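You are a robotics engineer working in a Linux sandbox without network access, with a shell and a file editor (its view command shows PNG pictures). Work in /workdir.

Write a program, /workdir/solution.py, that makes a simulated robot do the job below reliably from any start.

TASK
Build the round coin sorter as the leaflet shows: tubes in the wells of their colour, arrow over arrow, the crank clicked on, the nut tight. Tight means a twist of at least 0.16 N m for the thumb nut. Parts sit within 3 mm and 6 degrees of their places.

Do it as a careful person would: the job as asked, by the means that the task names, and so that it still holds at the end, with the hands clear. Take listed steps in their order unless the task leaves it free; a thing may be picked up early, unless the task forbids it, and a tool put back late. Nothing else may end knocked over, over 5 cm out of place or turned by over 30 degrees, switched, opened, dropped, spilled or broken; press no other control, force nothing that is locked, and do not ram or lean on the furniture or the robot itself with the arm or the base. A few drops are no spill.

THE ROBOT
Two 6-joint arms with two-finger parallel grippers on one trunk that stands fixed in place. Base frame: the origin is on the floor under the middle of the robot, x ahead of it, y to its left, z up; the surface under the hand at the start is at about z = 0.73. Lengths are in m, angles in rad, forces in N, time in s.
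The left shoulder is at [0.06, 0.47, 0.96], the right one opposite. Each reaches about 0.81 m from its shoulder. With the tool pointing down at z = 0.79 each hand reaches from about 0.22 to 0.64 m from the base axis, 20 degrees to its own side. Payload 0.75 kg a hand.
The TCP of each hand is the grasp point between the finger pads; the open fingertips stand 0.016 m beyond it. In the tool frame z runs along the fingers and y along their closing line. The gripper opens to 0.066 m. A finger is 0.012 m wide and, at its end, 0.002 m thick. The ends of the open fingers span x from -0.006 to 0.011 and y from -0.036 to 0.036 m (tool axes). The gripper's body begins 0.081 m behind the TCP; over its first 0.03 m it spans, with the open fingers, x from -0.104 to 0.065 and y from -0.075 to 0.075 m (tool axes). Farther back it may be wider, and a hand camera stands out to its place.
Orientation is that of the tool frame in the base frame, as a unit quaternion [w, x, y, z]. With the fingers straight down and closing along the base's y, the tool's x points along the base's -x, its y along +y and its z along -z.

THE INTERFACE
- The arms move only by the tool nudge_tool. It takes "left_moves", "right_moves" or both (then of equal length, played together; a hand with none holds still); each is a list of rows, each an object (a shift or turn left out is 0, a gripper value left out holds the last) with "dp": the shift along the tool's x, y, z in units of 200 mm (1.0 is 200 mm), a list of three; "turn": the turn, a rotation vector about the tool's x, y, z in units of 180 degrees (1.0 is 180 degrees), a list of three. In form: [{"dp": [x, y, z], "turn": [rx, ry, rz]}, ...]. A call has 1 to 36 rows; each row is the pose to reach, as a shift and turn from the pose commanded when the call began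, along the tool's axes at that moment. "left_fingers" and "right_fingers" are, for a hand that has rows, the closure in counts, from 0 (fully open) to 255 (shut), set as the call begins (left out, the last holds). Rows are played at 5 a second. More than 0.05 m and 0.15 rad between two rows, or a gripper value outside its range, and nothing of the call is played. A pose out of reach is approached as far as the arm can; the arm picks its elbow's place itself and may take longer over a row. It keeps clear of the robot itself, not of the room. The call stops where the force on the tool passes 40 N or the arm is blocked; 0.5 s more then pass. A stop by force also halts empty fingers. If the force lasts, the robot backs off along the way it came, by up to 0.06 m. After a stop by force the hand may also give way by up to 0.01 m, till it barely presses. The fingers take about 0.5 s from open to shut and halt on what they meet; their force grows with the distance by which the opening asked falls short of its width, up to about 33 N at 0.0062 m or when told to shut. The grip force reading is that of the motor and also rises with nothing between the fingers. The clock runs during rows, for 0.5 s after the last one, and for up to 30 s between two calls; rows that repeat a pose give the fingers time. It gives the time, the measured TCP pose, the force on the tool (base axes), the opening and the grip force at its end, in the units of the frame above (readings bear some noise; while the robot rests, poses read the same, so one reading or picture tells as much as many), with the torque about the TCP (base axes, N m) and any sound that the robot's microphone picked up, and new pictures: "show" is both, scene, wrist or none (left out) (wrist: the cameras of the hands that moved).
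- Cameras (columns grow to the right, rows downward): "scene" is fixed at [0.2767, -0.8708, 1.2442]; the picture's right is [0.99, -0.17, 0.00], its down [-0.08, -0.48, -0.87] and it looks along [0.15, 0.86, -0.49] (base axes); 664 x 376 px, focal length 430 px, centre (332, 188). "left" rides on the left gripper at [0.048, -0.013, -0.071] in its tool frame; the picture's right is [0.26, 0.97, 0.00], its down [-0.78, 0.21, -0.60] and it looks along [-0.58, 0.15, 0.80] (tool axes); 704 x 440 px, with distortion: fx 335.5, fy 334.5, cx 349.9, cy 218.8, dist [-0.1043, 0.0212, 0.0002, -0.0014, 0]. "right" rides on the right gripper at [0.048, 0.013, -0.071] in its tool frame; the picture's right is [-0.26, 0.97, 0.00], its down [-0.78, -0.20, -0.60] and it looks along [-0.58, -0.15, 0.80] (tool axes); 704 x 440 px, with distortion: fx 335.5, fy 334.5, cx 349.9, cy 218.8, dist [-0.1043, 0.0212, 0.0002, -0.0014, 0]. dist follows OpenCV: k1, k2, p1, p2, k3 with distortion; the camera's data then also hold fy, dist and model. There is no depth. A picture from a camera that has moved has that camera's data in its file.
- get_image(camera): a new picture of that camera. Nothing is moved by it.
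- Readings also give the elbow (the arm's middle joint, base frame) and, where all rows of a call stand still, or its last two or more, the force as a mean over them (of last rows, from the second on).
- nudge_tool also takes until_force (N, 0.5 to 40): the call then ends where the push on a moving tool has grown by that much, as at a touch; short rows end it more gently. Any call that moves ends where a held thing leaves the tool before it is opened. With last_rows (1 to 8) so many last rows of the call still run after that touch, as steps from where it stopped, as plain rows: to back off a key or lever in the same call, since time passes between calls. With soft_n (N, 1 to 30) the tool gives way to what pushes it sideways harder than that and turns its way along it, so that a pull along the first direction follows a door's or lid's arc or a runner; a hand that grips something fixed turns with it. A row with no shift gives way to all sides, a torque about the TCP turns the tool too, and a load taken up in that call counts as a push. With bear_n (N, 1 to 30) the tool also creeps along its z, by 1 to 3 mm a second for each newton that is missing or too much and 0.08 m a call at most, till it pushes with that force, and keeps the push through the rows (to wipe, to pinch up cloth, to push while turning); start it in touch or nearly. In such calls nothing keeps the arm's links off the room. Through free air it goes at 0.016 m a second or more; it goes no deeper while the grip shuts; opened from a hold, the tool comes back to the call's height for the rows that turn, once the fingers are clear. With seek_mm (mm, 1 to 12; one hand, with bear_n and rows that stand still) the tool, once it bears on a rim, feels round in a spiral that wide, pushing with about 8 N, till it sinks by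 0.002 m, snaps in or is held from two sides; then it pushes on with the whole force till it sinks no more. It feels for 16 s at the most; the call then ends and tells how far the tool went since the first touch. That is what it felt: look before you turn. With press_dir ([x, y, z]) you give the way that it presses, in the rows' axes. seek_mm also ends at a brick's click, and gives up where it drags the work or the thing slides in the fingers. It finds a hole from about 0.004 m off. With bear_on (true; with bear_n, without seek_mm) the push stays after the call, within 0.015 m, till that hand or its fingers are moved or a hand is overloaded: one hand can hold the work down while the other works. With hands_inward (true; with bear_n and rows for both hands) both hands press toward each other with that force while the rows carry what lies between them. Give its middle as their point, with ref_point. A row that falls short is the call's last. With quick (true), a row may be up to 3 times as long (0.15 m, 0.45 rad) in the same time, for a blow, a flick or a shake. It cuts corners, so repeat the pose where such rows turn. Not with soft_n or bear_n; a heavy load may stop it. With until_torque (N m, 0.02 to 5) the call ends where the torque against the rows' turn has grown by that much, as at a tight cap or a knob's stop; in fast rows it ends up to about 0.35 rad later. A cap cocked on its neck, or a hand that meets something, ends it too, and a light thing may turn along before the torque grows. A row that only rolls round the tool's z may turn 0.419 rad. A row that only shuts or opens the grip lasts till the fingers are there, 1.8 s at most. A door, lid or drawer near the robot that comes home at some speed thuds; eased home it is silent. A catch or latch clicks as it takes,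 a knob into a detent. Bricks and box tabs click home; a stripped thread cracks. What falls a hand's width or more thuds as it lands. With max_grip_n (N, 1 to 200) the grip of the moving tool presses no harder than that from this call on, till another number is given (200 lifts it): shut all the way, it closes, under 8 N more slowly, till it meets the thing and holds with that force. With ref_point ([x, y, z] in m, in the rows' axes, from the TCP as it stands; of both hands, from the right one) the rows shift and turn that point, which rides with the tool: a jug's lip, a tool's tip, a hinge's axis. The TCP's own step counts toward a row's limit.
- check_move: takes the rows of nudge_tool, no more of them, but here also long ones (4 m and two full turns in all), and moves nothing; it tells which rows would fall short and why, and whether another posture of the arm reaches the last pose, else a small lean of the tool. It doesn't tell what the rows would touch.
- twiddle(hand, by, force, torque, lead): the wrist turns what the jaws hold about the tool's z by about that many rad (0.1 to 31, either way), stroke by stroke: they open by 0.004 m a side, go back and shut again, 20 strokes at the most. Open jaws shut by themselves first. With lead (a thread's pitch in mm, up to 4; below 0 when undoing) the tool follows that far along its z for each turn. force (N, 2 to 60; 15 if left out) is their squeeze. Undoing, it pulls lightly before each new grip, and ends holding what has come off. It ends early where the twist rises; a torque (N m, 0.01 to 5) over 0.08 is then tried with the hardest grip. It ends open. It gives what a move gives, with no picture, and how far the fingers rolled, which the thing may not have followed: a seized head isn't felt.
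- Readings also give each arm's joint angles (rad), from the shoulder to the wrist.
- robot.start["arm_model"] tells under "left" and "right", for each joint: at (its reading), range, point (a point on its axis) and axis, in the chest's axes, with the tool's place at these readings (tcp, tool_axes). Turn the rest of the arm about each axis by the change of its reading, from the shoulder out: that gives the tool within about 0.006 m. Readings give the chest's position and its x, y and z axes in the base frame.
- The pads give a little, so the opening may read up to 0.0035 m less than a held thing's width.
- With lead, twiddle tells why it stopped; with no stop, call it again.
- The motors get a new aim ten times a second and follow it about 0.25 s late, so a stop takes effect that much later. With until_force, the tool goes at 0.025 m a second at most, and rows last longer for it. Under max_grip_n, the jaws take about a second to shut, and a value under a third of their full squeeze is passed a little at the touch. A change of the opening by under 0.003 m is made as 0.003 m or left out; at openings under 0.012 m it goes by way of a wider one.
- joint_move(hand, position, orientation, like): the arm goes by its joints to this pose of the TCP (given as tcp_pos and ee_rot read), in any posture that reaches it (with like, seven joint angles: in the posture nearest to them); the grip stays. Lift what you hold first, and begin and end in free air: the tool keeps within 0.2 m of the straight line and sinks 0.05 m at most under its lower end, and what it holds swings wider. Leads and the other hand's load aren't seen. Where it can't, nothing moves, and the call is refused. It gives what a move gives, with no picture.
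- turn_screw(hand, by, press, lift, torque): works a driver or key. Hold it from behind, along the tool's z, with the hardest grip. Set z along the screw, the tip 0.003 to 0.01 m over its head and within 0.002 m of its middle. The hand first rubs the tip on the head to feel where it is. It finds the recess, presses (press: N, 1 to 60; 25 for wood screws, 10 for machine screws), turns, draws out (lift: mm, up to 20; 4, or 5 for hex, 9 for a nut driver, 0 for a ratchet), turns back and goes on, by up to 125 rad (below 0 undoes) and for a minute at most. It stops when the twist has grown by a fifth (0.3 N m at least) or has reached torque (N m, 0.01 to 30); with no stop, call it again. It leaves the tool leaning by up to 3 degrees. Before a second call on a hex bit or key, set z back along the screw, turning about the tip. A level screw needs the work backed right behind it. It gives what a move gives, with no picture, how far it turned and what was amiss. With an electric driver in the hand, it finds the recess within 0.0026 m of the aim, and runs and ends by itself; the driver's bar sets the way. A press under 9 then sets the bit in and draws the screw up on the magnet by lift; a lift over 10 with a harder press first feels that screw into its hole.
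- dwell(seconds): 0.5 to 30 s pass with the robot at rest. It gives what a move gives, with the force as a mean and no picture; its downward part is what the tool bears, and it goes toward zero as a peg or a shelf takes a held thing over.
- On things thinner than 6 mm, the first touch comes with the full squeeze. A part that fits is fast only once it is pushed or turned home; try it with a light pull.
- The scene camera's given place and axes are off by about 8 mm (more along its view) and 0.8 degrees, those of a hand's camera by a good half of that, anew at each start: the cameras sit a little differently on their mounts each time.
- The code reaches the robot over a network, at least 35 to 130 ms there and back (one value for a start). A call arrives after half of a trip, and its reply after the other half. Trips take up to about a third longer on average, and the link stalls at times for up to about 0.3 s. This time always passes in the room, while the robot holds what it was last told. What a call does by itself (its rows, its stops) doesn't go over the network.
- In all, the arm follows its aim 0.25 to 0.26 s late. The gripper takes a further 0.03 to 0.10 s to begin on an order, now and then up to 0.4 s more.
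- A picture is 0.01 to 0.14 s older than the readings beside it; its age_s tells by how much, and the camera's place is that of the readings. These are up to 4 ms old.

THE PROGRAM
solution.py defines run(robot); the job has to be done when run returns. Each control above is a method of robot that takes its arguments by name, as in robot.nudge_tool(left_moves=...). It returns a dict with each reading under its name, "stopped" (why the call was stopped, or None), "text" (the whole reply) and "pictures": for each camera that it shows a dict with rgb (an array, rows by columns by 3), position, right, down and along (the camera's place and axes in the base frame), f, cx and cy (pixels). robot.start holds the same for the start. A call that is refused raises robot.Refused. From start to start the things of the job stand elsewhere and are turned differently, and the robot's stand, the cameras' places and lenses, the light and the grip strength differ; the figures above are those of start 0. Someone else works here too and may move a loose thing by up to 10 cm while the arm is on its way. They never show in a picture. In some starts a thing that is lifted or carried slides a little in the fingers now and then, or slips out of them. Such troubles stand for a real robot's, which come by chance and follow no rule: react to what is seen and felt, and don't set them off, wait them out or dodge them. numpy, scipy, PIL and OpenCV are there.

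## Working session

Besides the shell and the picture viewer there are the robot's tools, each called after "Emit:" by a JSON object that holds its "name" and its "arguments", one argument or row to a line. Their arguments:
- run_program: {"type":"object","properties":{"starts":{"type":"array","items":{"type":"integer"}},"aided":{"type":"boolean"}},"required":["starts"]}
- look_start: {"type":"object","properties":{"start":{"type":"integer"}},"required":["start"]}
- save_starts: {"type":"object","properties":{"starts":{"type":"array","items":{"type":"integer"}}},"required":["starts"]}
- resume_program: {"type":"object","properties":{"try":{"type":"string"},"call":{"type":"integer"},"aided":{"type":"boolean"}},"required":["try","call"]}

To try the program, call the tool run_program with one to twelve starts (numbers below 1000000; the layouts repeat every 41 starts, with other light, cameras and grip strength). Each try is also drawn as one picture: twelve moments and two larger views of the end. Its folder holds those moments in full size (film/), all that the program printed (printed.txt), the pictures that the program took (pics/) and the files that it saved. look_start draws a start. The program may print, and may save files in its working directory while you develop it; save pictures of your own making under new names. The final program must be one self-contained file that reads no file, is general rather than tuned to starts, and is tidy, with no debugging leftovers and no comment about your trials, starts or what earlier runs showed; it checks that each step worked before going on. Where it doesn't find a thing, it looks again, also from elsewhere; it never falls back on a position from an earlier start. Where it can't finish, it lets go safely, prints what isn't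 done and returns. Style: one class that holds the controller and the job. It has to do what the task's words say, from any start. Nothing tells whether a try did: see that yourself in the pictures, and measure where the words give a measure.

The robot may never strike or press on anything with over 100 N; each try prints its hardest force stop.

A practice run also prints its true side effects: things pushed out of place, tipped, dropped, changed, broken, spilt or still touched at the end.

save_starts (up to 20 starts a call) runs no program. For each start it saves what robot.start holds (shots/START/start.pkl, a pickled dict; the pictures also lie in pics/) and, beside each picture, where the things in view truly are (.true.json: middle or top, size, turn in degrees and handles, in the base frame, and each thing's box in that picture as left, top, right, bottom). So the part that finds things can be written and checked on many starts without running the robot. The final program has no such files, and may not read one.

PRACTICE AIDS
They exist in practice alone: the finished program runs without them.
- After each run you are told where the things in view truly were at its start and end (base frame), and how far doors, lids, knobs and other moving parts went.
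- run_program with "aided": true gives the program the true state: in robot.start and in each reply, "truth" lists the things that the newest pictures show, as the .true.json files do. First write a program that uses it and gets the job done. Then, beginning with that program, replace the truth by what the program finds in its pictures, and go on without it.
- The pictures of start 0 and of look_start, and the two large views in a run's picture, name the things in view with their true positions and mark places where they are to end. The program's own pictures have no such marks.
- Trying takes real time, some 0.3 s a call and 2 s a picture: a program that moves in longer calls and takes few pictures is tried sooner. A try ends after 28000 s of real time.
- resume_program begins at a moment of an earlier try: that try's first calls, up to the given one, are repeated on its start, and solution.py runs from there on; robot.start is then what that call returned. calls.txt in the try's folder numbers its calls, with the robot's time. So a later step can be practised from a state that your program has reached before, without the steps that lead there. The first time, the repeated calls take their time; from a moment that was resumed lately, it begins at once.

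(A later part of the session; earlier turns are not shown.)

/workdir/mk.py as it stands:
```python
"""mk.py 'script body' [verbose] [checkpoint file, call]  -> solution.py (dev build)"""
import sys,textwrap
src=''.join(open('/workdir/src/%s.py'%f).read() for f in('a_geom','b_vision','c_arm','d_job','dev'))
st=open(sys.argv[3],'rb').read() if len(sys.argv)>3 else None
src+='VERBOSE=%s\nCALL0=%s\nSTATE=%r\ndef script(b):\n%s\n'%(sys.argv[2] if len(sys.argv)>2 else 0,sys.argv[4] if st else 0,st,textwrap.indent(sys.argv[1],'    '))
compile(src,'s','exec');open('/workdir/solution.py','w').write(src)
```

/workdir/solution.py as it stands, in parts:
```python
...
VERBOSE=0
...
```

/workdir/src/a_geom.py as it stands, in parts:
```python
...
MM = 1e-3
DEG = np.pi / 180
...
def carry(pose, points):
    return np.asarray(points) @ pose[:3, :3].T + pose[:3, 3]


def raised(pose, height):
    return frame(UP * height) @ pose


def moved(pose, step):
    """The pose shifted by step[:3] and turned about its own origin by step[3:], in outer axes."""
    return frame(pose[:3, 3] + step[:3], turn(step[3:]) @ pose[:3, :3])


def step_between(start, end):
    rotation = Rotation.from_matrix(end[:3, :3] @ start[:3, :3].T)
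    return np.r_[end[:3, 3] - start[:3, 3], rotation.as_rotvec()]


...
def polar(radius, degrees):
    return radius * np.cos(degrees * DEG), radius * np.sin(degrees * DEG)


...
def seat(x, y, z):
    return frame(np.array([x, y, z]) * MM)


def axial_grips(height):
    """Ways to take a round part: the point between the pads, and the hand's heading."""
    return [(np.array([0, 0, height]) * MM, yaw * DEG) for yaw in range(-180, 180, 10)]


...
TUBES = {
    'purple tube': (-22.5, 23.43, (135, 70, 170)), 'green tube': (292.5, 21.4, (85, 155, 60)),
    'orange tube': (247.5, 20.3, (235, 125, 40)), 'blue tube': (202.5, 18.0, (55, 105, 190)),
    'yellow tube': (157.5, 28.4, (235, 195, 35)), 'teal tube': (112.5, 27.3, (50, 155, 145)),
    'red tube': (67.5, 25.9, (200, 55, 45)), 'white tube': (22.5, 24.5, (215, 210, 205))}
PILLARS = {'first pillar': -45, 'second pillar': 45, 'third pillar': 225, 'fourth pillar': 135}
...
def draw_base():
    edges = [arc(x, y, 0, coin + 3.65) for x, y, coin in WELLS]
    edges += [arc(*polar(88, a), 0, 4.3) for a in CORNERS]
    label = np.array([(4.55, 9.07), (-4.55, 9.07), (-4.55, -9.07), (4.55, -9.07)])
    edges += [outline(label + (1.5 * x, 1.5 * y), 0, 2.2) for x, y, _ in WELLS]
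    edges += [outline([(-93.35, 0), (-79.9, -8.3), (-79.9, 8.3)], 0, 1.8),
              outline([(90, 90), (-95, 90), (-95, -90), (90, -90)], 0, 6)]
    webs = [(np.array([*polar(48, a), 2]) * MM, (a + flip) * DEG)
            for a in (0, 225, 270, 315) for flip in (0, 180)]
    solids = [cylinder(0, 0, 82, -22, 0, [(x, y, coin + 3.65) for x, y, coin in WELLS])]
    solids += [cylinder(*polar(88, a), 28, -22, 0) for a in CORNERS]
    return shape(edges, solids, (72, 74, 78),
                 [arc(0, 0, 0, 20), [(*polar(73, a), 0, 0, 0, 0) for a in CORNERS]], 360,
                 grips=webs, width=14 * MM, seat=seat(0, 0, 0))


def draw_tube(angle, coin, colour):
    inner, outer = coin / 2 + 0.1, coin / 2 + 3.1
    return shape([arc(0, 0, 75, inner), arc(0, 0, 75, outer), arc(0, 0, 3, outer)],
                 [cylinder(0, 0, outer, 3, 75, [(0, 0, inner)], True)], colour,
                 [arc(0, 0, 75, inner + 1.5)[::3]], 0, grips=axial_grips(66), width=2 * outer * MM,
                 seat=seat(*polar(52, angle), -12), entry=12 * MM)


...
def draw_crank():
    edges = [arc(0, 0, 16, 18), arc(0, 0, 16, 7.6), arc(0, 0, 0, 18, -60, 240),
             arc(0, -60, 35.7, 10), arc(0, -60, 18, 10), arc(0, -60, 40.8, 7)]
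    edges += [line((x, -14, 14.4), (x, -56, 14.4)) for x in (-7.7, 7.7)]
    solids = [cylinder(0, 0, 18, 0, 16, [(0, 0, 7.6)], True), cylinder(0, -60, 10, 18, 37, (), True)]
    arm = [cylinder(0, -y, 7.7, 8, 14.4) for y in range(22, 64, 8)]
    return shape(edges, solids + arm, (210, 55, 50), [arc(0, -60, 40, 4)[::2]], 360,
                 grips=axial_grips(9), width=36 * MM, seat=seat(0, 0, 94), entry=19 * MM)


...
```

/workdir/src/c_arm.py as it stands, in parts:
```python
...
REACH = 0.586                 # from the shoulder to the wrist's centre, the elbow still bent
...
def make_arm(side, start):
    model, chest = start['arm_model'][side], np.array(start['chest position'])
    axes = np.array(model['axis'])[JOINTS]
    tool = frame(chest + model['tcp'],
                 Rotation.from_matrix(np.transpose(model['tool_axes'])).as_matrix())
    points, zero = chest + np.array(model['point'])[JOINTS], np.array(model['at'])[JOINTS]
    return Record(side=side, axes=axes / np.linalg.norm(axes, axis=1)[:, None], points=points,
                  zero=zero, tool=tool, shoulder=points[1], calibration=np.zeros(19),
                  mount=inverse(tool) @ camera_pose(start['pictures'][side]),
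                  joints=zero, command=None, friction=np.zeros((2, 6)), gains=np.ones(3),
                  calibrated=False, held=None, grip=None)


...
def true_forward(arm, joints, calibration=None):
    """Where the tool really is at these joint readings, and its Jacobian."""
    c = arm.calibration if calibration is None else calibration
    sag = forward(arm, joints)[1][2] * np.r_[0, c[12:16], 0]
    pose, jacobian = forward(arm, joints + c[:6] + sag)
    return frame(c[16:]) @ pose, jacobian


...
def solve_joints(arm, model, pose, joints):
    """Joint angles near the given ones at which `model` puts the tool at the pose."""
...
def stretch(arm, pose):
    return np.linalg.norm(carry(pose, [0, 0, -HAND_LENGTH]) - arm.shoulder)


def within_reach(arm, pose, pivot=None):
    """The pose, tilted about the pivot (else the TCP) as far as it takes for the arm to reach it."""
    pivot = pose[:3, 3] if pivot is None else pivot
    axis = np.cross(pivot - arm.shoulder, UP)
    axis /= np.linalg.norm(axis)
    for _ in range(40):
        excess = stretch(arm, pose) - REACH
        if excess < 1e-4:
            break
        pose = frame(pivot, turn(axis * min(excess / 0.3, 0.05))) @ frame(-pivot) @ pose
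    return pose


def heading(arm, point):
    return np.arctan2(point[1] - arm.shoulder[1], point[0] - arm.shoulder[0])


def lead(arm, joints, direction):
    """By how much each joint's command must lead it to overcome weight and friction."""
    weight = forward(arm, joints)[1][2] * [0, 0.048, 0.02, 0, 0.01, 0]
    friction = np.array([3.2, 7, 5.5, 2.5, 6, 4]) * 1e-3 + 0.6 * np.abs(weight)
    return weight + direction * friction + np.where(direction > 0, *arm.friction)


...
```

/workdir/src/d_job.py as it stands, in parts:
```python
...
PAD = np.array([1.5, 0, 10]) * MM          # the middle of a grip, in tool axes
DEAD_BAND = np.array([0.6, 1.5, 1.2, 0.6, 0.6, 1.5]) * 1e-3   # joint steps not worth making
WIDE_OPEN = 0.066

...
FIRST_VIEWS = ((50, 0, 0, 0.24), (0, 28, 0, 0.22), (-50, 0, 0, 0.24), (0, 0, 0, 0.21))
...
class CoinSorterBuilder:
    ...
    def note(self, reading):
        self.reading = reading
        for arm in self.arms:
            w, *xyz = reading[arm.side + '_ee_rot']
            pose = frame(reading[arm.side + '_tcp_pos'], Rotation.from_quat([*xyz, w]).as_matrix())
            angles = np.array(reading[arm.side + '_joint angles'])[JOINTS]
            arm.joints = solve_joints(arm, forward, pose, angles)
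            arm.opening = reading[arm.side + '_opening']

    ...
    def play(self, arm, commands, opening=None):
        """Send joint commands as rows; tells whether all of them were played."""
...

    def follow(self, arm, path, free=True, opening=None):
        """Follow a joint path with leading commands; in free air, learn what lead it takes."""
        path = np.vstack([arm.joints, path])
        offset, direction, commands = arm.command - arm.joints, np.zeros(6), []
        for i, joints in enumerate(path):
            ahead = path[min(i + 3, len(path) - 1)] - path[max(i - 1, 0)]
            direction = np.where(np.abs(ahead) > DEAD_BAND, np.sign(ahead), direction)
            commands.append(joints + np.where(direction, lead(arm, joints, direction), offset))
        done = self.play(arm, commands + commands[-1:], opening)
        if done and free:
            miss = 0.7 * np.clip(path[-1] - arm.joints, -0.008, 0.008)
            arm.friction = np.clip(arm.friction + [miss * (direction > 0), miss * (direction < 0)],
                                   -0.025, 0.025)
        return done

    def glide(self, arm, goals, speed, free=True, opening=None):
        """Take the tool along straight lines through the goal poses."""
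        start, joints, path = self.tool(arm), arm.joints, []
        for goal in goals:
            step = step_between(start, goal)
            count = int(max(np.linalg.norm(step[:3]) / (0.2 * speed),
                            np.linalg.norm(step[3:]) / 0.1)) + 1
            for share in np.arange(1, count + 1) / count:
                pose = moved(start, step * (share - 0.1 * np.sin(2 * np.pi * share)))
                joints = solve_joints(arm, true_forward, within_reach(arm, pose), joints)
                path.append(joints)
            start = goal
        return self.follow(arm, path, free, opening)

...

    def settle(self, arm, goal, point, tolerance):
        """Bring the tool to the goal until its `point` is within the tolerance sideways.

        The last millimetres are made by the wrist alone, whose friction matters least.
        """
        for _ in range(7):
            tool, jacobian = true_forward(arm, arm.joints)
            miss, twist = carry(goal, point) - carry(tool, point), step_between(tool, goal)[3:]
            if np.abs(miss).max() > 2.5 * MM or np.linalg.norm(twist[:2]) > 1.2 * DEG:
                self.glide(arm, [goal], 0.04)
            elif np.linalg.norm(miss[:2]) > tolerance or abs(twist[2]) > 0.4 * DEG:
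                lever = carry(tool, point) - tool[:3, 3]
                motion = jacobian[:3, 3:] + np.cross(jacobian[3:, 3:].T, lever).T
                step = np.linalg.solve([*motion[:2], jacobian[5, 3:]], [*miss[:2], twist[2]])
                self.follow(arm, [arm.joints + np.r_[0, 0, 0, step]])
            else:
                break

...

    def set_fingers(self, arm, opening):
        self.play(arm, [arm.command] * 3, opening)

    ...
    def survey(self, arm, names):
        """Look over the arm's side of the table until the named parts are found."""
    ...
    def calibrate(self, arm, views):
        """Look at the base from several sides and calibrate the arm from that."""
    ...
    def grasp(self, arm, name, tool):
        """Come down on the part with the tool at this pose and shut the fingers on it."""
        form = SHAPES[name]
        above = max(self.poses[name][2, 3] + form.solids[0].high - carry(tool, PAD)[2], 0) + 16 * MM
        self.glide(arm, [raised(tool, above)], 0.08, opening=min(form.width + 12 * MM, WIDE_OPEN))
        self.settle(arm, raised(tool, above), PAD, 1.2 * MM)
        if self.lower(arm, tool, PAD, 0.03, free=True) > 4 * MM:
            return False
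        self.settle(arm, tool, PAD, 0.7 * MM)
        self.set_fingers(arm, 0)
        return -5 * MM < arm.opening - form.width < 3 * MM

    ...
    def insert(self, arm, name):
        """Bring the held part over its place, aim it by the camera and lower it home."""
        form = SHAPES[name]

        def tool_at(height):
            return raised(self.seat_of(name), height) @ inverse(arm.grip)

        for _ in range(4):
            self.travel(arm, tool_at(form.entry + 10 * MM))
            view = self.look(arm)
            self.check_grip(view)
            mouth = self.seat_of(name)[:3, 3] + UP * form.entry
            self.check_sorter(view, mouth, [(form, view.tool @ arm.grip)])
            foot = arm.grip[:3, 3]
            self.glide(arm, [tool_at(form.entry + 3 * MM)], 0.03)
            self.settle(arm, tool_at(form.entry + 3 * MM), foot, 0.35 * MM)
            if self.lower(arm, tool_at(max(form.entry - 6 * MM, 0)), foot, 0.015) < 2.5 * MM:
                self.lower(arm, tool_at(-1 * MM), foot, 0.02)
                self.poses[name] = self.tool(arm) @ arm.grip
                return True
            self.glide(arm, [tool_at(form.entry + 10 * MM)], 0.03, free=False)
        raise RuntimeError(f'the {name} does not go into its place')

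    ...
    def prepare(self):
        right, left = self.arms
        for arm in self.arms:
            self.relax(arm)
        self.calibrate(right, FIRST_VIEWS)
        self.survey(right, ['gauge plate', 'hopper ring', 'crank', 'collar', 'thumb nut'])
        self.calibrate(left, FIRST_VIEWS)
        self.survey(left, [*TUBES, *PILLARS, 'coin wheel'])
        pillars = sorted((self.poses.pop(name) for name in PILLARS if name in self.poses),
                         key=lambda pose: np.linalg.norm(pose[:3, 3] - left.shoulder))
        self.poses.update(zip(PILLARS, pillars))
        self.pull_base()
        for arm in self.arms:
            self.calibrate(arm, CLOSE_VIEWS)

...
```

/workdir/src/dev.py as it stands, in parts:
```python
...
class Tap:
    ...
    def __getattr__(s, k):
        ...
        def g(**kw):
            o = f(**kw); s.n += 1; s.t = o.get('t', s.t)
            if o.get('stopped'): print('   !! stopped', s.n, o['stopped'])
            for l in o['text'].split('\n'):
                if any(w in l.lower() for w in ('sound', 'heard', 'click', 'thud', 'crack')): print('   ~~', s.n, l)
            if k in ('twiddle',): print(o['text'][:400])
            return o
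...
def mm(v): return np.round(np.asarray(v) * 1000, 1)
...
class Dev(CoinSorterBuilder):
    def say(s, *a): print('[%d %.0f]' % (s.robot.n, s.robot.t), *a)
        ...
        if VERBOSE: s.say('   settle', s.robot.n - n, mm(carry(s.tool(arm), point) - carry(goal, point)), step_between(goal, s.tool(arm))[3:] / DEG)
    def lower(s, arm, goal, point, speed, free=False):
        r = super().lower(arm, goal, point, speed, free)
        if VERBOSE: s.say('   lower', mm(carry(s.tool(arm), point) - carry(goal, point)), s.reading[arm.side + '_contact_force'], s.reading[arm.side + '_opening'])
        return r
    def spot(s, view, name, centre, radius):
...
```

View /workdir/v/m7.png

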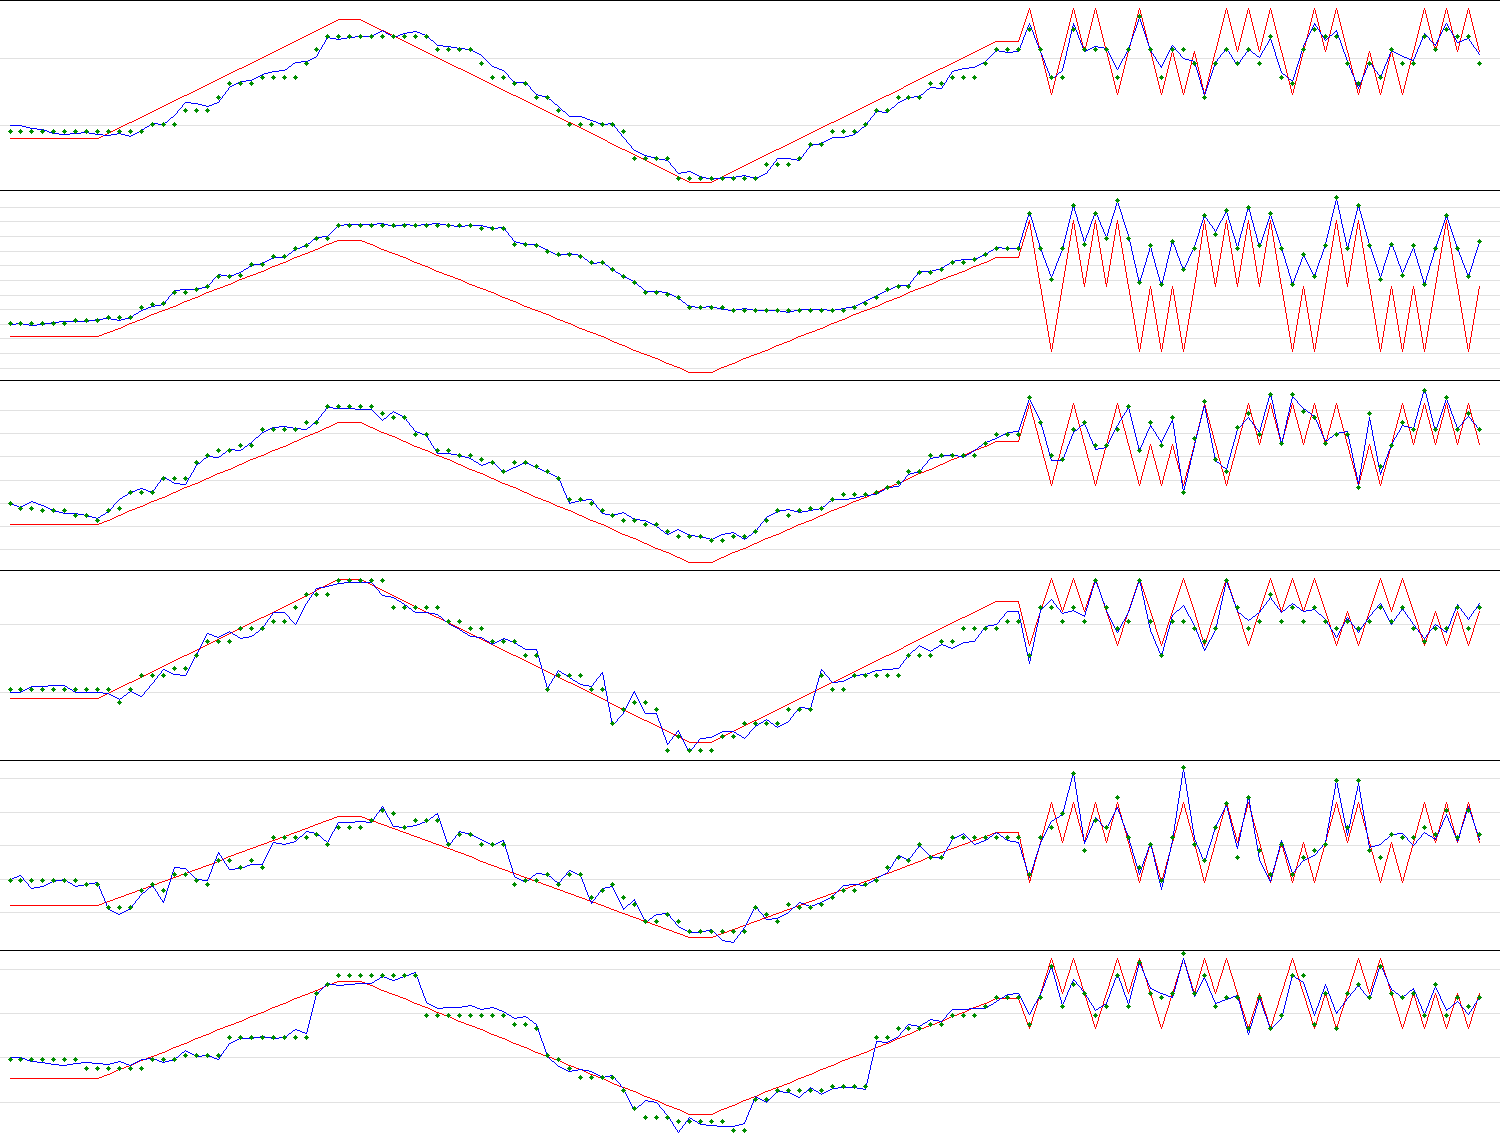

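```bash
cd /workdir && python3 - <<'E'
import re
def sub(f,a,b,n=1):
    s=open(f).read(); assert s.count(a)>=1,(f,a); open(f,'w').write(s.replace(a,b) if n==0 else s.replace(a,b,n))
def between(f,a,b,new):
    s=open(f).read(); i=s.index(a); j=s.index(b,i); open(f,'w').write(s[:i]+new+s[j:])
A,C,D='src/a_geom.py','src/c_arm.py','src/d_job.py'
sub(A,"seat=seat(*polar(52, angle), -12), entry=12 * MM)","seat=seat(*polar(52, angle), -16.7), entry=16.7 * MM)")
sub(A,"np.array([*polar(48, a), 2])","np.array([*polar(48, a), -2])")
sub(A,'''def axial_grips(height):
    """Ways to take a round part: the point between the pads, and the hand's heading."""
    return [(np.array([0, 0, height]) * MM, yaw * DEG) for yaw in range(-180, 180, 10)]''','''def axial_grips(height, yaws=range(-180, 180, 10)):
    """Ways to take a round part: the point between the pads, and the hand's heading."""
    return [(np.array([0, 0, height]) * MM, yaw * DEG) for yaw in yaws]''')
sub(A,"grips=axial_grips(9), width=36 * MM","grips=axial_grips(9, range(50, 131, 10)) + axial_grips(9, range(-130, -49, 10)),\n                 width=36 * MM")
sub(C,'''    friction = np.array([3.2, 7, 5.5, 2.5, 6, 4]) * 1e-3 + 0.6 * np.abs(weight)
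    return weight + direction * friction + np.where(direction > 0, *arm.friction)''','''    friction = np.array([2.7, 7, 2.5, 1.5, 2.5, 2.5]) * 1e-3 + np.abs(weight) * [0, 0.55, 0.2, 0, 0, 0]
    return weight + direction * friction + np.where(direction > 0, *arm.friction)''')
sub(C,"joints=zero, command=None,","joints=zero, command=None, direction=np.zeros(6),")
between(D,"    def follow(self","    def glide(self",'''    def follow(self, arm, path, free=True, opening=None):
        """Follow a joint path with leading commands; in free air, learn what lead it takes."""
        path, commands = np.vstack([arm.joints, path]), []
        for i, joints in enumerate(path):
            ahead = path[min(i + 3, len(path) - 1)] - path[max(i - 1, 0)]
            arm.direction = np.where(np.abs(ahead) > 0.002, np.sign(ahead), arm.direction)
            commands.append(joints + lead(arm, joints, arm.direction))
        done = self.play(arm, commands + commands[-1:], opening)
        if done and free:
            miss = 0.25 * np.clip(path[-1] - arm.joints, -0.008, 0.008)
            arm.friction += [miss * (arm.direction > 0), miss * (arm.direction < 0)]
        return done

''')
between(D,"    def settle(self","    def set_fingers(self",'''    def shift(self, arm, steps):
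        """Move the command through these steps, all counted from where it is now."""
        start = true_forward(arm, arm.command)[0]
        commands = [solve_joints(arm, true_forward, within_reach(arm, moved(start, step), limit=0.594),
                                 arm.command) for step in steps]
        return self.play(arm, commands + commands[-1:])

    def settle(self, arm, goal, point, tolerance):
        """Correct the command until the tool's `point` is over where the goal has it."""
        for _ in range(10):
            tool = self.tool(arm)
            miss, twist = carry(goal, point) - carry(tool, point), step_between(tool, goal)[3:]
            twist *= np.abs(twist) > 0.5 * DEG
            if np.linalg.norm(miss[:2]) < tolerance and np.abs(twist).max() < 0.8 * DEG:
                break
            miss[2] = np.clip(miss[2], -2 * MM, 0)
            lever = carry(tool, point) - tool[:3, 3]
            self.shift(arm, [0.7 * np.r_[miss - np.cross(twist, lever), twist]])

    def lower(self, arm, goal, point, speed, press=0.0, sway=0.0):
        """Go straight down until the tool's `point` is as low as the goal has it; tells what lacks.

        The command goes `press` deeper than that, and circles by up to `sway` at the end.
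        """
        def lacking():
            return (carry(self.tool(arm), point) - carry(goal, point))[2]

        sinking = arm.joints + lead(arm, arm.joints, np.array([0, 1, 0, 0, 0, 0]))
        slack = (true_forward(arm, arm.command)[0] - true_forward(arm, sinking)[0])[2, 3]
        depth = lacking() + slack + press
        count = int(abs(depth) / (0.2 * speed)) + 1
        steps = [(0, 0, -depth * (i + 1) / count) for i in range(count)]
        if sway:
            steps += [(*polar(sway * min(i / 10, 1), 45 * i), -depth) for i in range(22)] + steps[-1:]
        self.shift(arm, [np.r_[step, 0, 0, 0] for step in steps])
        return lacking()

''')
sub(C,'''def within_reach(arm, pose, pivot=None):''','''def within_reach(arm, pose, pivot=None, limit=REACH):''')
sub(C,"excess = stretch(arm, pose) - REACH","excess = stretch(arm, pose) - limit")
sub(D,"DEAD_BAND = np.array([0.6, 1.5, 1.2, 0.6, 0.6, 1.5]) * 1e-3   # joint steps not worth making\n","")
sub(D,'''        self.settle(arm, raised(tool, above), PAD, 1.2 * MM)
        if self.lower(arm, tool, PAD, 0.03, free=True) > 4 * MM:
            return False
        self.settle(arm, tool, PAD, 0.7 * MM)
''','''        self.settle(arm, raised(tool, above), PAD, 1.5 * MM)
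        if self.lower(arm, raised(tool, 1 * MM), PAD, 0.03) > 4 * MM:
            return False
        self.settle(arm, tool, PAD, 0.8 * MM)
''')
sub(D,'''            self.glide(arm, [tool_at(form.entry + 3 * MM)], 0.03)
            self.settle(arm, tool_at(form.entry + 3 * MM), foot, 0.35 * MM)
            if self.lower(arm, tool_at(max(form.entry - 6 * MM, 0)), foot, 0.015) < 2.5 * MM:
                self.lower(arm, tool_at(-1 * MM), foot, 0.02)
''','''            self.glide(arm, [tool_at(form.entry + 5 * MM)], 0.03)
            self.settle(arm, tool_at(form.entry + 2 * MM), foot, 0.5 * MM)
            entered = tool_at(max(form.entry - 7 * MM, 0))
            if any(self.lower(arm, entered, foot, 0.015, 1 * MM, sway) < 2.5 * MM for sway in (0, 2.5 * MM)):
                self.lower(arm, tool_at(0), foot, 0.02, 3 * MM)
''')
sub(D,'''        self.calibrate(right, FIRST_VIEWS)
        self.survey(right, ['gauge plate', 'hopper ring', 'crank', 'collar', 'thumb nut'])
        self.calibrate(left, FIRST_VIEWS)
        self.survey(left, [*TUBES, *PILLARS, 'coin wheel'])
''','''        for arm in self.arms:
            self.calibrate(arm, FIRST_VIEWS)
        self.survey(left, [*TUBES, *PILLARS, 'coin wheel'])
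        self.survey(right, ['gauge plate', 'hopper ring', 'crank', 'collar', 'thumb nut'])
''')
V='src/dev.py'
sub(V,'''    def lower(s, arm, goal, point, speed, free=False):
        r = super().lower(arm, goal, point, speed, free)
        if VERBOSE: s.say('   lower', mm(carry(s.tool(arm), point) - carry(goal, point)), s.reading[arm.side + '_contact_force'], s.reading[arm.side + '_opening'])
        return r''','''    def lower(s, arm, goal, point, *a, **k):
        r = super().lower(arm, goal, point, *a, **k)
        if VERBOSE: s.say('   lower', a, mm(carry(s.tool(arm), point) - carry(goal, point)), step_between(goal, s.tool(arm))[3:] / DEG, 'off', mm(arm.command - arm.joints), s.reading[arm.side + '_contact_force'], s.reading[arm.side + '_opening'])
        return r''')
sub(V,"if any(w in l.lower() for w in ('sound', 'heard', 'click', 'thud', 'crack')): print","if any(w in l.lower() for w in ('sound', 'heard', 'click', 'thud', 'crack')): print")
E
python3 mk.py "b.prepare()
for n in PARTS[:13]: b.mount(n)" 2
```

```text
(no output)
```

Emit:
{"name": "run_program", "arguments": {
  "starts": [0]
}}

```text
start 0: the program ran to its end; ended at 578 s after 334 calls; force stops 0; side effects: cs pillar0 is still touched; picture: runs/009_start0/film.png
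truly, at the start (base frame, m): round coin sorter base middle [0.474, -0.06, 0.741], turned -90.0 degrees; five pence tube middle [0.4, 0.278, 0.771], turned -90.0 degrees; one penny tube middle [0.32, 0.344, 0.771], turned -90.0 degrees; twenty pence tube middle [0.4, 0.146, 0.771], turned -90.0 degrees; one pound tube middle [0.32, 0.212, 0.771], turned -90.0 degrees; ten pence tube middle [0.4, 0.344, 0.771], turned -90.0 degrees; two pence tube middle [0.32, 0.278, 0.771], turned -90.0 degrees; fifty pence tube middle [0.32, 0.146, 0.771], turned -90.0 degrees; two pound tube middle [0.4, 0.212, 0.771], turned -90.0 degrees; pillar middle [0.505, 0.2, 0.78], turned -90.0 degrees; pillar middle [0.57, 0.2, 0.78], turned -90.0 degrees; pillar middle [0.505, 0.14, 0.78], turned -90.0 degrees; pillar middle [0.57, 0.14, 0.78], turned -90.0 degrees; gauge plate middle [0.508, -0.288, 0.766], turned -90.0 degrees; hopper ring middle [0.334, -0.39, 0.746], turned -90.0 degrees; coin wheel middle [0.54, 0.307, 0.747], turned -90.0 degrees
truly, at the end (base frame, m): round coin sorter base middle [0.348, -0.003, 0.741], turned -93.0 degrees; five pence tube middle [0.302, -0.021, 0.773], turned -93.0 degrees; one penny tube middle [0.329, -0.051, 0.773], turned -93.0 degrees; twenty pence tube middle [0.368, -0.052, 0.773], turned -92.0 degrees; one pound tube middle [0.397, -0.025, 0.773], turned -88.0 degrees; ten pence tube middle [0.399, 0.014, 0.773], turned -91.0 degrees; two pence tube middle [0.373, 0.044, 0.773], turned -97.0 degrees; fifty pence tube middle [0.334, 0.045, 0.773], turned -94.0 degrees; two pound tube middle [0.304, 0.019, 0.773], turned -94.0 degrees; pillar middle [0.408, -0.068, 0.809], turned -96.0 degrees; pillar middle [0.57, 0.2, 0.78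], turned -90.0 degrees; pillar middle [0.505, 0.14, 0.78], turned -90.0 degrees; pillar middle [0.57, 0.14, 0.78], turned -90.0 degrees; gauge plate middle [0.508, -0.288, 0.766], turned -90.0 degrees; hopper ring middle [0.334, -0.39, 0.746], turned -90.0 degrees; coin wheel middle [0.54, 0.307, 0.747], turned -90.0 degrees
10.8, 16.8, 3.4] 0.0126
[316 542]       mv l 2 dq [  0   2 -53  11  99 -16] miss [ -0.9  -8.4  14.9  -0.7 -11.6   1.9] xyz [0.1 0.8 0.8] F [-2.6, 3.7, -6.1]
[317 544]       mv l 7 dq [  1   8 -15   1  12  -2] miss [-5.1  3.6 -9.4  1.9  5.  -3.6] xyz [3.  0.8 0.7] F [3.6, -5.1, 4.6]
[318 544]   grip n59 s0.85 d[-0.1 -0.1 -0.2] r[-0.   1.9  0. ]
[318 544]   sorter n139 s0.70 d[-0.2  0.   0.2] r[-0.1  0.1 -0. ]
[319 546]       mv l 2 dq [  8 -25  78 -19 -83  20] miss [-2.8  1.8 -0.2  1.5 -0.6 -2.1] xyz [ 1.2  0.9 -1.1] F [15.1, -21.5, -4.2]
[322 549]    settle 3 [-0.3  0.4  1.2] [-0. -0.  0.]
[323 553]    lower (0.015, 0.001, 0) [ 2.8 -8.2  6.4] [-2.3 -1.   0.2] off [  3.4  -3.5   0.7  -8.6 -10.2   6.3] [-7.1, 11.0, 5.8] 0.0126
[324 558]    lower (0.015, 0.001, 0.0025) [  5.1 -10.2   6.4] [-2.6 -1.9  0.1] off [ 0.4 -3.6 -4.2  7.7  6.8 -4.1] [-3.5, 4.5, 5.7] 0.0126
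[325 560]       mv l 3 dq [ -4  -8 -39  20 101 -27] miss [-0.1  2.1  2.9  1.8 -4.8 -0.4] xyz [-0.3 -0.  -2.1] F [-1.6, 1.2, -7.8]
[326 563]       mv l 7 dq [ 0 -2 -3 -2  5  0] miss [-0.6 -5.6 13.3  4.6 -8.9 -4.7] xyz [-1.   0.8 -0.7] F [3.1, -5.2, 4.7]
[327 563]   grip n59 s0.86 d[-0.1  0.   0. ] r[ 0.1  1.1 -0.1]
[327 563]   sorter n163 s0.77 d[-0.   0.1  0.4] r[-0.1  0.1  0.1]
[328 564]       mv l 1 dq [  3  -2  23 -19 -36  19] miss [ 1.3 -0.2  5.2 -7.4 -2.1  9.2] xyz [-0.3  0.9 -1.5] F [15.6, -22.5, -4.4]
[331 567]    settle 3 [-0.1  0.4  2.9] [ 0.  -0.2  0.3]
[332 570]    lower (0.015, 0.001, 0) [ 4.8 -9.8  6. ] [-2.4 -1.6  0.3] off [ 1.7 -4.6  2.6  1.9 -4.9 -1.5] [4.3, -6.3, 7.8] 0.0126
[333 576]    lower (0.015, 0.001, 0.0025) [  5.5 -10.3   5.9] [-2.8 -1.9  0.2] off [ 1.3 -0.9 -8.   7.   9.7 -4.6] [-6.5, 10.1, 4.1] 0.0126
[334 578]       mv l 3 dq [ -4 -10 -38  23 104 -32] miss [ -0.3  -5.9  13.8   4.4 -11.3  -4.1] xyz [-1.1  0.4 -0.5] F [-1.9, 1.7, -8.1]
Traceback (most recent call last):
  File "solution.py", line 1162, in run
    try: script(b)
         ~~~~~~^^^
  File "solution.py", line 1170, in script
    for n in PARTS[:13]: b.mount(n)
                         ~~~~~~~^^^
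  File "solution.py", line 1155, in mount
    s.check(name); super().mount(name)
                   ~~~~~~~~~~~~~^^^^^^
  File "solution.py", line 1057, in mount
    self.insert(arm, name)
    ~~~~~~~~~~~^^^^^^^^^^^
  File "solution.py", line 1032, in insert
    raise RuntimeError(f'the {name} does not go into its place')
RuntimeError: the first pillar does not go into its place
[334 578] == checkpoint end
real 638 s
```

```bash
cd /workdir && grep -v ' mv ' runs/009_start0/printed.txt | cut -c1-190 | sed -n '14,400p' | grep -v 'base right\|base left' | head -170
```

```text
[26 60]   spot green tube [400.8 146.1 732.6] y0.0 l0.0 
[26 60]   spot orange tube [322.1 346.  733.5] y0.0 l0.0 
[26 60]   spot blue tube [402.2 278.8 732.4] y0.0 l0.0 
[26 60]   spot yellow tube [401.3 212.4 732.7] y0.0 l0.0 
[26 60]   spot red tube [321.6 279.7 733.4] y0.0 l0.0 
[26 60]   spot white tube [402.2 345.1 733.5] y0.0 l0.0 
[26 60]   spot first pillar [570.4 199.4 734. ] y0.0 l0.0 
[26 60]   spot second pillar [505.1 200.1 734.2] y0.0 l0.0 
[26 60]   spot third pillar [505.6 139.3 733.1] y0.0 l0.0 
[26 60]   spot fourth pillar [571.1 138.7 733. ] y0.0 l0.0 
[26 60]   spot coin wheel [541.  306.6 734.4] y-0.5 l0.0 
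[36 76]   spot teal tube [321.  147.2 733.9] y0.0 l0.0 
[39 81]   spot gauge plate [ 513.6 -289.2  733.9] y-0.7 l0.0 
[39 81]   spot hopper ring [ 330.5 -388.9  733.3] y-0.7 l0.0 
[39 81]   spot crank [ 377.8 -227.3  732.7] y-0.7 l0.0 
[39 81]   spot collar [ 297.2 -246.4  733.5] y0.0 l0.0 
[39 81]   spot thumb nut [ 511.4 -429.8  733. ] y0.0 l0.0 
[39 81] spot for base [351.7   0.4 752. ] y0.0 l0.0
[41 88]   sorter n564 s0.98 d[ 0.1 -0.1  0. ] r[ 0. -0. -0.]
[46 95]    settle 3 [-0.3 -0.4 -1.8] [ 0.2 -0.3 -0.1]
[47 96]    lower (0.03,) [-1.1  0.1  0.7] [ 0.4 -0.4 -0.2] off [ 2.5 -4.3 -8.2  0.6  5.5 -1.3] [2.9, 2.5, 3.6] 0.0259
[53 103]    settle 6 [ 0.5  0.2 -3.2] [ 0.1 -0.2 -0.2]
[54 104]   grasp base True 16.6 14.0
[76 156] cal right misfit 2.5 [-1.1  0.1  0.2  2.2  1.5  2. ] [-0.2 -2.  -0.9] [-0.   0.2  0. ] [ 4.4  8.4  9.7 -0.4] [ 2.1  1.8 -0.4] gains [ 99.  99. 102.] [351.3  -0.9 752. ] y-3.2 l0.0
[89 198] cal left misfit 2.8 [ 1.8  0.3 -0.1 -5.1 -0.6  4.4] [-1.3  2.2 -1.9] [ 0.   0.  -0.1] [-0.8 13.3 -0.5 -0.4] [-2.  -0.4 -1. ] gains [ 98.  98. 104.] [349.3  -1.1 752. ] y-3.1 l0.0
[89 198] == checkpoint purple tube
[89 198]   plan purple tube left yaw -50 tilt 8 stretch 0.342 0.572
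[91 204]   spot purple tube [319.5 214.  732.7] y0.0 l0.0 [-1.6  0.8 -0.2]
[91 204]   plan purple tube left yaw -50 tilt 8 stretch 0.340 0.572
[92 205]    settle 0 [-0.6  0.5  0.5] [-0.   0.   0.1]
[93 207]    lower (0.03,) [-0.7 -1.4  3.2] [-0.2  0.1 -0.2] off [ 1.3 -0.5  2.  -5.1 -4.6  3.9] [1.8, -1.9, 5.5] 0.0422
[95 209]    settle 2 [-0.1 -0.6  0.4] [-0.2  0.2 -0.3]
[96 210]   grasp purple tube True 28.1 29.6
[99 217]   grip n109 s0.96 d[ 0.3 -0.3  0.5] r[-0.2  0.1  0.1]
[99 217]   sorter n174 s0.98 d[ 0.2  0.  -0.1] r[ 0.  0. -0.]
[107 226]    settle 7 [ 0.4 -0.2 -3.6] [0.1 0.3 0.2]
[108 227]    lower (0.015, 0.001, 0) [ 1.  -1.   1.5] [0.1 0.3 0.2] off [ -2.1 -12.4   7.3   4.2 -16.7   0.4] [-1.0, 0.4, 5.3] 0.0281
[109 229]    lower (0.02, 0.003) [ 4.4 -6.  11.7] [-1.2 -0.4  0.2] off [ -1.4   5.9  10.3   2.3 -13.    1.3] [0.9, -1.0, 14.6] 0.0281
[113 234]   sorter n453 s0.99 d[0.3 0.3 0. ] r[-0.  0.  0.]
[113 234] INSPECT purple tube True [ 0.3 -0.6 -0.5] [-0.1  0.1  0. ]
[113 234] == checkpoint green tube
[113 234]   plan green tube left yaw -30 tilt 12 stretch 0.431 0.568
[115 237]   spot green tube [399.8 147.6 732.7] y0.0 l0.0 [-1.   1.5  0.1]
[115 237]   plan green tube left yaw -30 tilt 12 stretch 0.430 0.568
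[116 239]    settle 0 [-0.1 -1.1 -0.3] [ 0.1 -0.2 -0.1]
[117 241]    lower (0.03,) [ 4.9 -3.3  3.4] [-0.6 -0.6 -0. ] off [-0.1 -5.4  2.5 -4.6 -3.1  8.1] [1.9, -3.2, 4.4] 0.04
[122 246]    settle 5 [-0.5  0.6 -1. ] [-0.1 -0.  -0. ]
[123 248]   grasp green tube True 26.6 27.6
[126 254]   grip n104 s0.93 d[ 0.5 -0.9  0.1] r[-0.1  0.4  0.2]
[126 254]   sorter n256 s0.88 d[-0.2 -0.4  0.3] r[-0.1  0.1 -0. ]
[132 260]    settle 5 [-0.2 -0.4 -3. ] [ 0.3  0.3 -0. ]
[133 262]    lower (0.015, 0.001, 0) [ 1.  -1.   1.5] [0.3 0.2 0. ] off [-1.1 -4.3 -8.5 -1.6 -3.  -1.5] [1.3, -3.7, 8.1] 0.0266
[134 263]    lower (0.02, 0.003) [ 4.9 -4.4 11.7] [-0.4 -0.5 -0. ] off [ -0.1   8.8   4.8   2.3 -12.2   0.7] [-2.0, 5.8, 12.9] 0.0266
[138 269]   sorter n525 s0.97 d[ 0.4  0.3 -0. ] r[-0.1  0.1  0. ]
[138 269] INSPECT green tube True [-0.1 -0.4  0. ] [ 0.1  0.3 -0. ]
[138 269] == checkpoint orange tube
[138 269]   plan orange tube left yaw -40 tilt 4 stretch 0.282 0.573
[140 274]   spot orange tube [319.4 346.5 732.1] y0.0 l0.0 [-2.7  0.5 -1.5]
[140 274]   plan orange tube left yaw -40 tilt 4 stretch 0.279 0.573
[141 275]    settle 0 [0.2 1.2 0.6] [ 0.3  0.3 -0.2]
[142 277]    lower (0.03,) [ 0.2 -0.1  1.6] [-0.   0.2 -0.1] off [ 3.6 -3.8  3.8 -6.5 -3.3  9.6] [2.1, -1.4, 6.0] 0.0385
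[142 277]    settle 0 [ 0.2 -0.1  2.6] [-0.   0.2 -0.1]
[143 278]   grasp orange tube True 25.2 26.5
[146 286]   grip n102 s0.95 d[ 0.1 -0.3  0.2] r[-0.5  0.3  0.1]
[146 286]   sorter n315 s0.97 d[-0.2 -0.8  0.1] r[-0.  0. -0.]
[153 294]    settle 6 [-0.3  0.1 -6.5] [ 0.3  0.4 -0.1]
[154 295]    lower (0.015, 0.001, 0) [ 0.3 -0.3 -1.2] [ 0.   0.3 -0.2] off [ -0.6 -15.9  10.3  -0.2 -13.7   4. ] [2.5, -5.6, 5.0] 0.0252
[155 297]    lower (0.02, 0.003) [-0.   0.2  0.4] [-0.1  0.4  0.1] off [  0.3  -7.4   5.7  -2.4 -16.4   1.2] [-2.8, 4.4, 6.9] 0.0252
[159 302]   sorter n668 s0.94 d[-0.   0.7  0.1] r[-0.1  0.1  0. ]
[159 302] INSPECT orange tube True [ 0.1 -0.4  0.1] [ 0.2  0.2 -0. ]
[159 302] == checkpoint blue tube
[159 302]   plan blue tube left yaw -40 tilt 0 stretch 0.396 0.548
[161 306]   spot blue tube [399.7 280.1 732.2] y0.0 l0.0 [-2.6  1.2 -0.2]
[161 306]   plan blue tube left yaw -40 tilt 0 stretch 0.394 0.548
[162 308]    settle 0 [ 1.3 -0.6  0.9] [ 0.1  0.1 -0.2]
[163 310]    lower (0.03,) [ 0.8 -0.4  3.2] [-0.1 -0.1 -0.1] off [-2.1 -2.1  3.6  0.4 -4.6  0.8] [1.8, -1.1, 5.2] 0.0359
[165 312]    settle 2 [ 0.2 -0.   0.9] [-0.2 -0.1 -0.1]
[166 313]   grasp blue tube True 22.9 24.2
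[169 320]   grip n90 s0.94 d[ 0.3 -0.3  0.6] r[-0.1  0.2  0. ]
[169 320]   sorter n423 s0.96 d[-0.4 -0.3  0.2] r[-0.1  0.1 -0.1]
[170 321]    settle 0 [-0.   0.2  2.9] [0.1 0.3 0.3]
[171 323]    lower (0.015, 0.001, 0) [0.  1.1 1.8] [0.2 0.1 0.3] off [ -1.2 -10.2   3.4  -2.5  -7.5   0. ] [2.2, -5.5, 4.3] 0.0229
[172 324]    lower (0.02, 0.003) [0.4 0.2 0.3] [0.2 0.2 0.2] off [ -1.  -13.8  12.6  -3.1 -13.2   2.2] [1.3, -4.9, 5.0] 0.0229
[176 330]   sorter n745 s0.94 d[ 0.5  0.1 -0. ] r[-0.1  0.1  0. ]
[176 330] INSPECT blue tube True [ 0.4 -0.4 -0.1] [-0.   0.1 -0. ]
[176 330] == checkpoint yellow tube
[176 330]   plan yellow tube left yaw -50 tilt 0 stretch 0.432 0.514
[178 333]   spot yellow tube [399.6 213.9 732.6] y0.0 l0.0 [-1.7  1.6 -0.1]
[178 333]   plan yellow tube left yaw -50 tilt 0 stretch 0.429 0.514
[179 334]    settle 0 [-0.5  0.9 -0.1] [ 0. -0.  0.]
[180 336]    lower (0.03,) [-0.2  0.5  2.9] [ 0.1 -0.1 -0.1] off [-3.  -3.6  0.9  1.7 -5.4 -0.9] [1.8, -3.1, 4.8] 0.0466
[180 336]    settle 0 [-0.2  0.5  3.9] [ 0.1 -0.1 -0.1]
[181 337]   grasp yellow tube True 32.9 34.6
[184 343]   grip n128 s0.97 d[0.3 0.  0.6] r[-0.1  0.2  0. ]
[184 343]   sorter n518 s0.95 d[-0.7 -0.3 -0.2] r[-0.1  0.1 -0. ]
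[195 356]    settle 10 [ 0.9 -1.  -3.6] [ 0.2  0.2 -0.1]
[196 357]    lower (0.015, 0.001, 0) [ 1.  -0.8  1.8] [ 0.4  0.2 -0.1] off [ -0.5  -5.4  -1.    0.3 -12.2  -1.3] [-3.7, 5.6, 7.5] 0.0329
[197 358]    lower (0.02, 0.003) [ 4.4 -6.6 11.7] [-1.  -0.4 -0.1] off [  0.5  14.7   4.7  -0.7 -12.1   0.4] [-1.2, -0.1, 15.9] 0.0329
[201 364]   sorter n809 s0.95 d[ 0.7  0.5 -0.1] r[-0.   0.2  0. ]
[201 364] INSPECT yellow tube True [ 0.2 -0.2  0.2] [-0.1 -0.   0. ]
[201 364] == checkpoint teal tube
[201 364]   plan teal tube left yaw -90 tilt 0 stretch 0.419 0.506
[203 366]   spot teal tube [319.5 148.  733.1] y0.0 l0.0 [-1.5  0.8 -0.8]
[203 366]   plan teal tube left yaw -90 tilt 0 stretch 0.418 0.506
[204 368]    settle 0 [ 0.4 -0.3 -0. ] [-0.1 -0.   0.2]
[205 370]    lower (0.03,) [ 0.2 -0.8  3.3] [-0.1 -0.1  0.1] off [ 0.6 -4.8  4.9  2.  -2.8 -2.4] [2.8, -1.8, 5.2] 0.0459
[205 370]    settle 0 [ 0.2 -0.8  4.3] [-0.1 -0.1  0.1]
[206 371]   grasp teal tube True 32.6 33.5
[209 376]   grip n127 s0.98 d[ 1.2 -0.5  0.2] r[-0.  -0.1 -0. ]
[209 376]   sorter n524 s0.96 d[-0.7 -0.  -0. ] r[-0.   0.1 -0.1]
[217 385]    settle 7 [-0.   0.4 -2.5] [-0.1 -0.  -0.1]
[218 387]    lower (0.015, 0.001, 0) [ 1.5 -0.5  3.6] [-0.5 -0.4 -0.2] off [ -1.3  -7.8   9.2   2.2 -14.1   1.2] [1.8, -2.3, 7.5] 0.0326
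[219 392]    lower (0.015, 0.001, 0.0025) [ 0.2  1.4 -5.2] [-0.3 -0.  -0.3] off [  0.5 -19.7  -1.3  -1.7   2.3   6.2] [-1.6, 1.7, -0.2] 0.0326
[220 394]    lower (0.02, 0.003) [1.1 0.1 0. ] [-0.5 -0.1 -0.3] off [  0.5  -9.8   7.5  -1.6 -12.4   7.1] [1.0, -3.1, 7.9] 0.0326
[224 400]   sorter n865 s0.95 d[ 0.4 -0.2 -0.2] r[0.  0.2 0. ]
[224 400] INSPECT teal tube True [ 0.3 -0.7  0.3] [-0.2  0.2 -0. ]
[224 400] == checkpoint red tube
[224 400]   plan red tube left yaw -30 tilt 0 stretch 0.329 0.530
[226 404]   spot red tube [319.7 280.6 732.4] y0.0 l0.0 [-2.   0.9 -0.9]
[226 404]   plan red tube left yaw -30 tilt 0 stretch 0.326 0.530
[227 405]    settle 0 [0.2 0.1 0.6] [-0.1 -0.  -0.3]
[228 407]    lower (0.03,) [-0.8  0.   1.4] [-0.1  0.1 -0.1] off [ 2.5 -3.1  2.  -2.  -0.7  6. ] [3.1, -0.7, 6.1] 0.0437
[228 407]    settle 0 [-0.8  0.   2.4] [-0.1  0.1 -0.1]
[229 408]   grasp red tube True 31.1 32.1
[232 415]   grip n119 s0.91 d[ 0.6 -0.7  0.3] r[-0.4  0.2  0.1]
[232 415]   sorter n300 s0.96 d[-0.2  0.  -0.1] r[ 0.1  0.1 -0. ]
[242 426]    settle 9 [ 0.4 -0.1 -4.8] [0.4 0.4 0.3]
[243 427]    lower (0.015, 0.001, 0) [ 0.6 -0.7  1.3] [0.  0.1 0.2] off [  3.6  -9.    5.2   3.8 -11.7   5. ] [2.7, -1.5, 10.0] 0.0311
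[244 429]    lower (0.02, 0.003) [ 6.3 -4.9 11.3] [-1.  -0.9  0.4] off [  4.9   9.6  12.4   8.7 -11.9   1. ] [0.6, 1.1, 17.7] 0.0311
[248 434]   sorter n883 s0.94 d[0.5 0.1 0.2] r[ 0.   0.1 -0. ]
[248 434] INSPECT red tube True [ 0.6 -0.1 -0.1] [ 0.1  0.1 -0. ]
[248 434] == checkpoint white tube
[248 434]   plan white tube left yaw -40 tilt 0 stretch 0.369 0.570
[250 438]   spot white tube [399.6 346.1 731.8] y0.0 l0.0 [-2.6  1.  -1.7]
[250 438]   plan white tube left yaw -40 tilt 0 stretch 0.366 0.570
[251 440]    settle 0 [ 0.1  0.3 -1.3] [-0.  -0.2 -0.2]
[252 442]    lower (0.03,) [-0.8  0.5  1.6] [ 0.   0.2 -0.1] off [-1.4 -5.   5.  -0.8 -5.2  4.1] [2.7, -1.8, 5.8] 0.0429
[259 449]    settle 7 [-0.3  0.4 -2.3] [0.2 0.3 0.3]
[260 451]   grasp white tube True 29.2 30.7
[263 457]   grip n109 s0.87 d[-0.1 -0.1  0.3] r[-0.2  0.3 -0. ]
[263 457]   sorter n261 s0.92 d[-0.6 -0.2 -0.1] r[ 0.  0. -0.]
[264 459]    settle 0 [-0.1  0.4  3.8] [0.3 0.  0.2]
[265 462]    lower (0.015, 0.001, 0) [ 5.1 -5.1  1.6] [-1.6 -1.3 -0.3] off [  3.  -17.3  18.6   4.5 -19.7   6.3] [10.6, -13.1, 11.0] 0.0292
[266 464]    lower (0.02, 0.003) [ 6.2 -6.1  1.6] [-2.1 -1.8 -0.1] off [ 2.7 -5.7  1.7  6.  -1.8  1.7] [3.6, -2.4, 6.1] 0.0292
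[270 469]   sorter n961 s0.91 d[0.4 0.3 0.2] r[0.  0.1 0. ]
[270 469] INSPECT white tube True [-0.1  0.4  0.2] [ 0.3 -0.1  0. ]
[270 469] == checkpoint first pillar
[270 469]   plan first pillar left yaw -40 tilt 20 stretch 0.453 0.573
[272 472]   spot first pillar [504.5 201.5 732.6] y0.0 l0.0 [-0.6  1.4 -1.6]
[272 472]   plan first pillar left yaw -40 tilt 20 stretch 0.451 0.573
[276 477]    settle 3 [-0.4 -1.  -1.4] [-0.2 -0.3 -0. ]
[277 479]    lower (0.03,) [-0.6 -1.7  4.6] [-0.1 -0.5 -0.1] off [ 1.2 -6.2  4.6  1.8 -7.7  0.4] [2.0, -0.4, 4.6] 0.0259
[277 479]   grasp first pillar False 25.9 14.0
[279 482]   plan first pillar left yaw -40 tilt 20 stretch 0.451 0.573
[281 484]   spot first pillar [504.6 201.7 732.6] y0.0 l0.0 [0.  0.2 0. ]
[281 484]   plan first pillar left yaw -40 tilt 20 stretch 0.451 0.573
[284 488]    settle 2 [ 0.4 -0.5  0.3] [-0.4 -0.1  0.2]
[285 489]    lower (0.03,) [ 1.1 -2.2  3. ] [-0.6 -0.   0.3] off [  4.1  -5.6  -0.7  -4.  -10.5   0.9] [-2.8, 1.8, 5.3] 0.0259
[294 499]    settle 9 [-0.3  0.6 -3.7] [ 0.1  0.2 -0.1]
[295 500]   grasp first pillar True 12.6 14.0
[298 507]   grip n60 s0.80 d[-0.5  0.1  0.6] r[ 0.4  0.3 -0.3]
[298 507]   sorter n157 s0.75 d[-0.2 -0.1  0.9] r[-0.1  0.1  0. ]
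[301 511]    settle 2 [-0.5 -0.1  2.2] [-0.4  0.1  0. ]
[302 514]    lower (0.015, 0.001, 0) [ 4.4 -7.7  6. ] [-2.3 -1.4 -0.4] off [ 3.  -4.  -2.3 -2.6 -4.1 11.1] [2.4, -4.0, 7.4] 0.0126
[303 520]    lower (0.015, 0.001, 0.0025) [ 5.3 -8.2  6.2] [-2.4 -1.6 -0.3] off [ 2.8 -4.4 -2.4  0.8 -0.3  7.4] [-9.2, 15.0, 3.6] 0.0126
[306 524]   grip n59 s0.86 d[ 0.2 -0.1 -0.2] r[-0.6  0.9  0.6]
[306 524]   sorter n178 s0.65 d[ 0.2 -0.1 -0.7] r[-0.1  0.1 -0. ]
[313 532]    settle 6 [0.  0.3 3.5] [-0.4 -0.1 -0. ]
[314 535]    lower (0.015, 0.001, 0) [ 4.  -6.3  6.6] [-2.  -1.1  0.2] off [  2.8  -8.8  13.5  -6.4 -16.6  10.1] [0.8, -1.5, 8.0] 0.0126
[315 541]    lower (0.015, 0.001, 0.0025) [ 4.8 -7.1  6.5] [-2.4 -1.6  0.1] off [ 1.8 -3.7 -0.  -0.7  1.2  6.9] [-10.8, 16.8, 3.4] 0.0126
```

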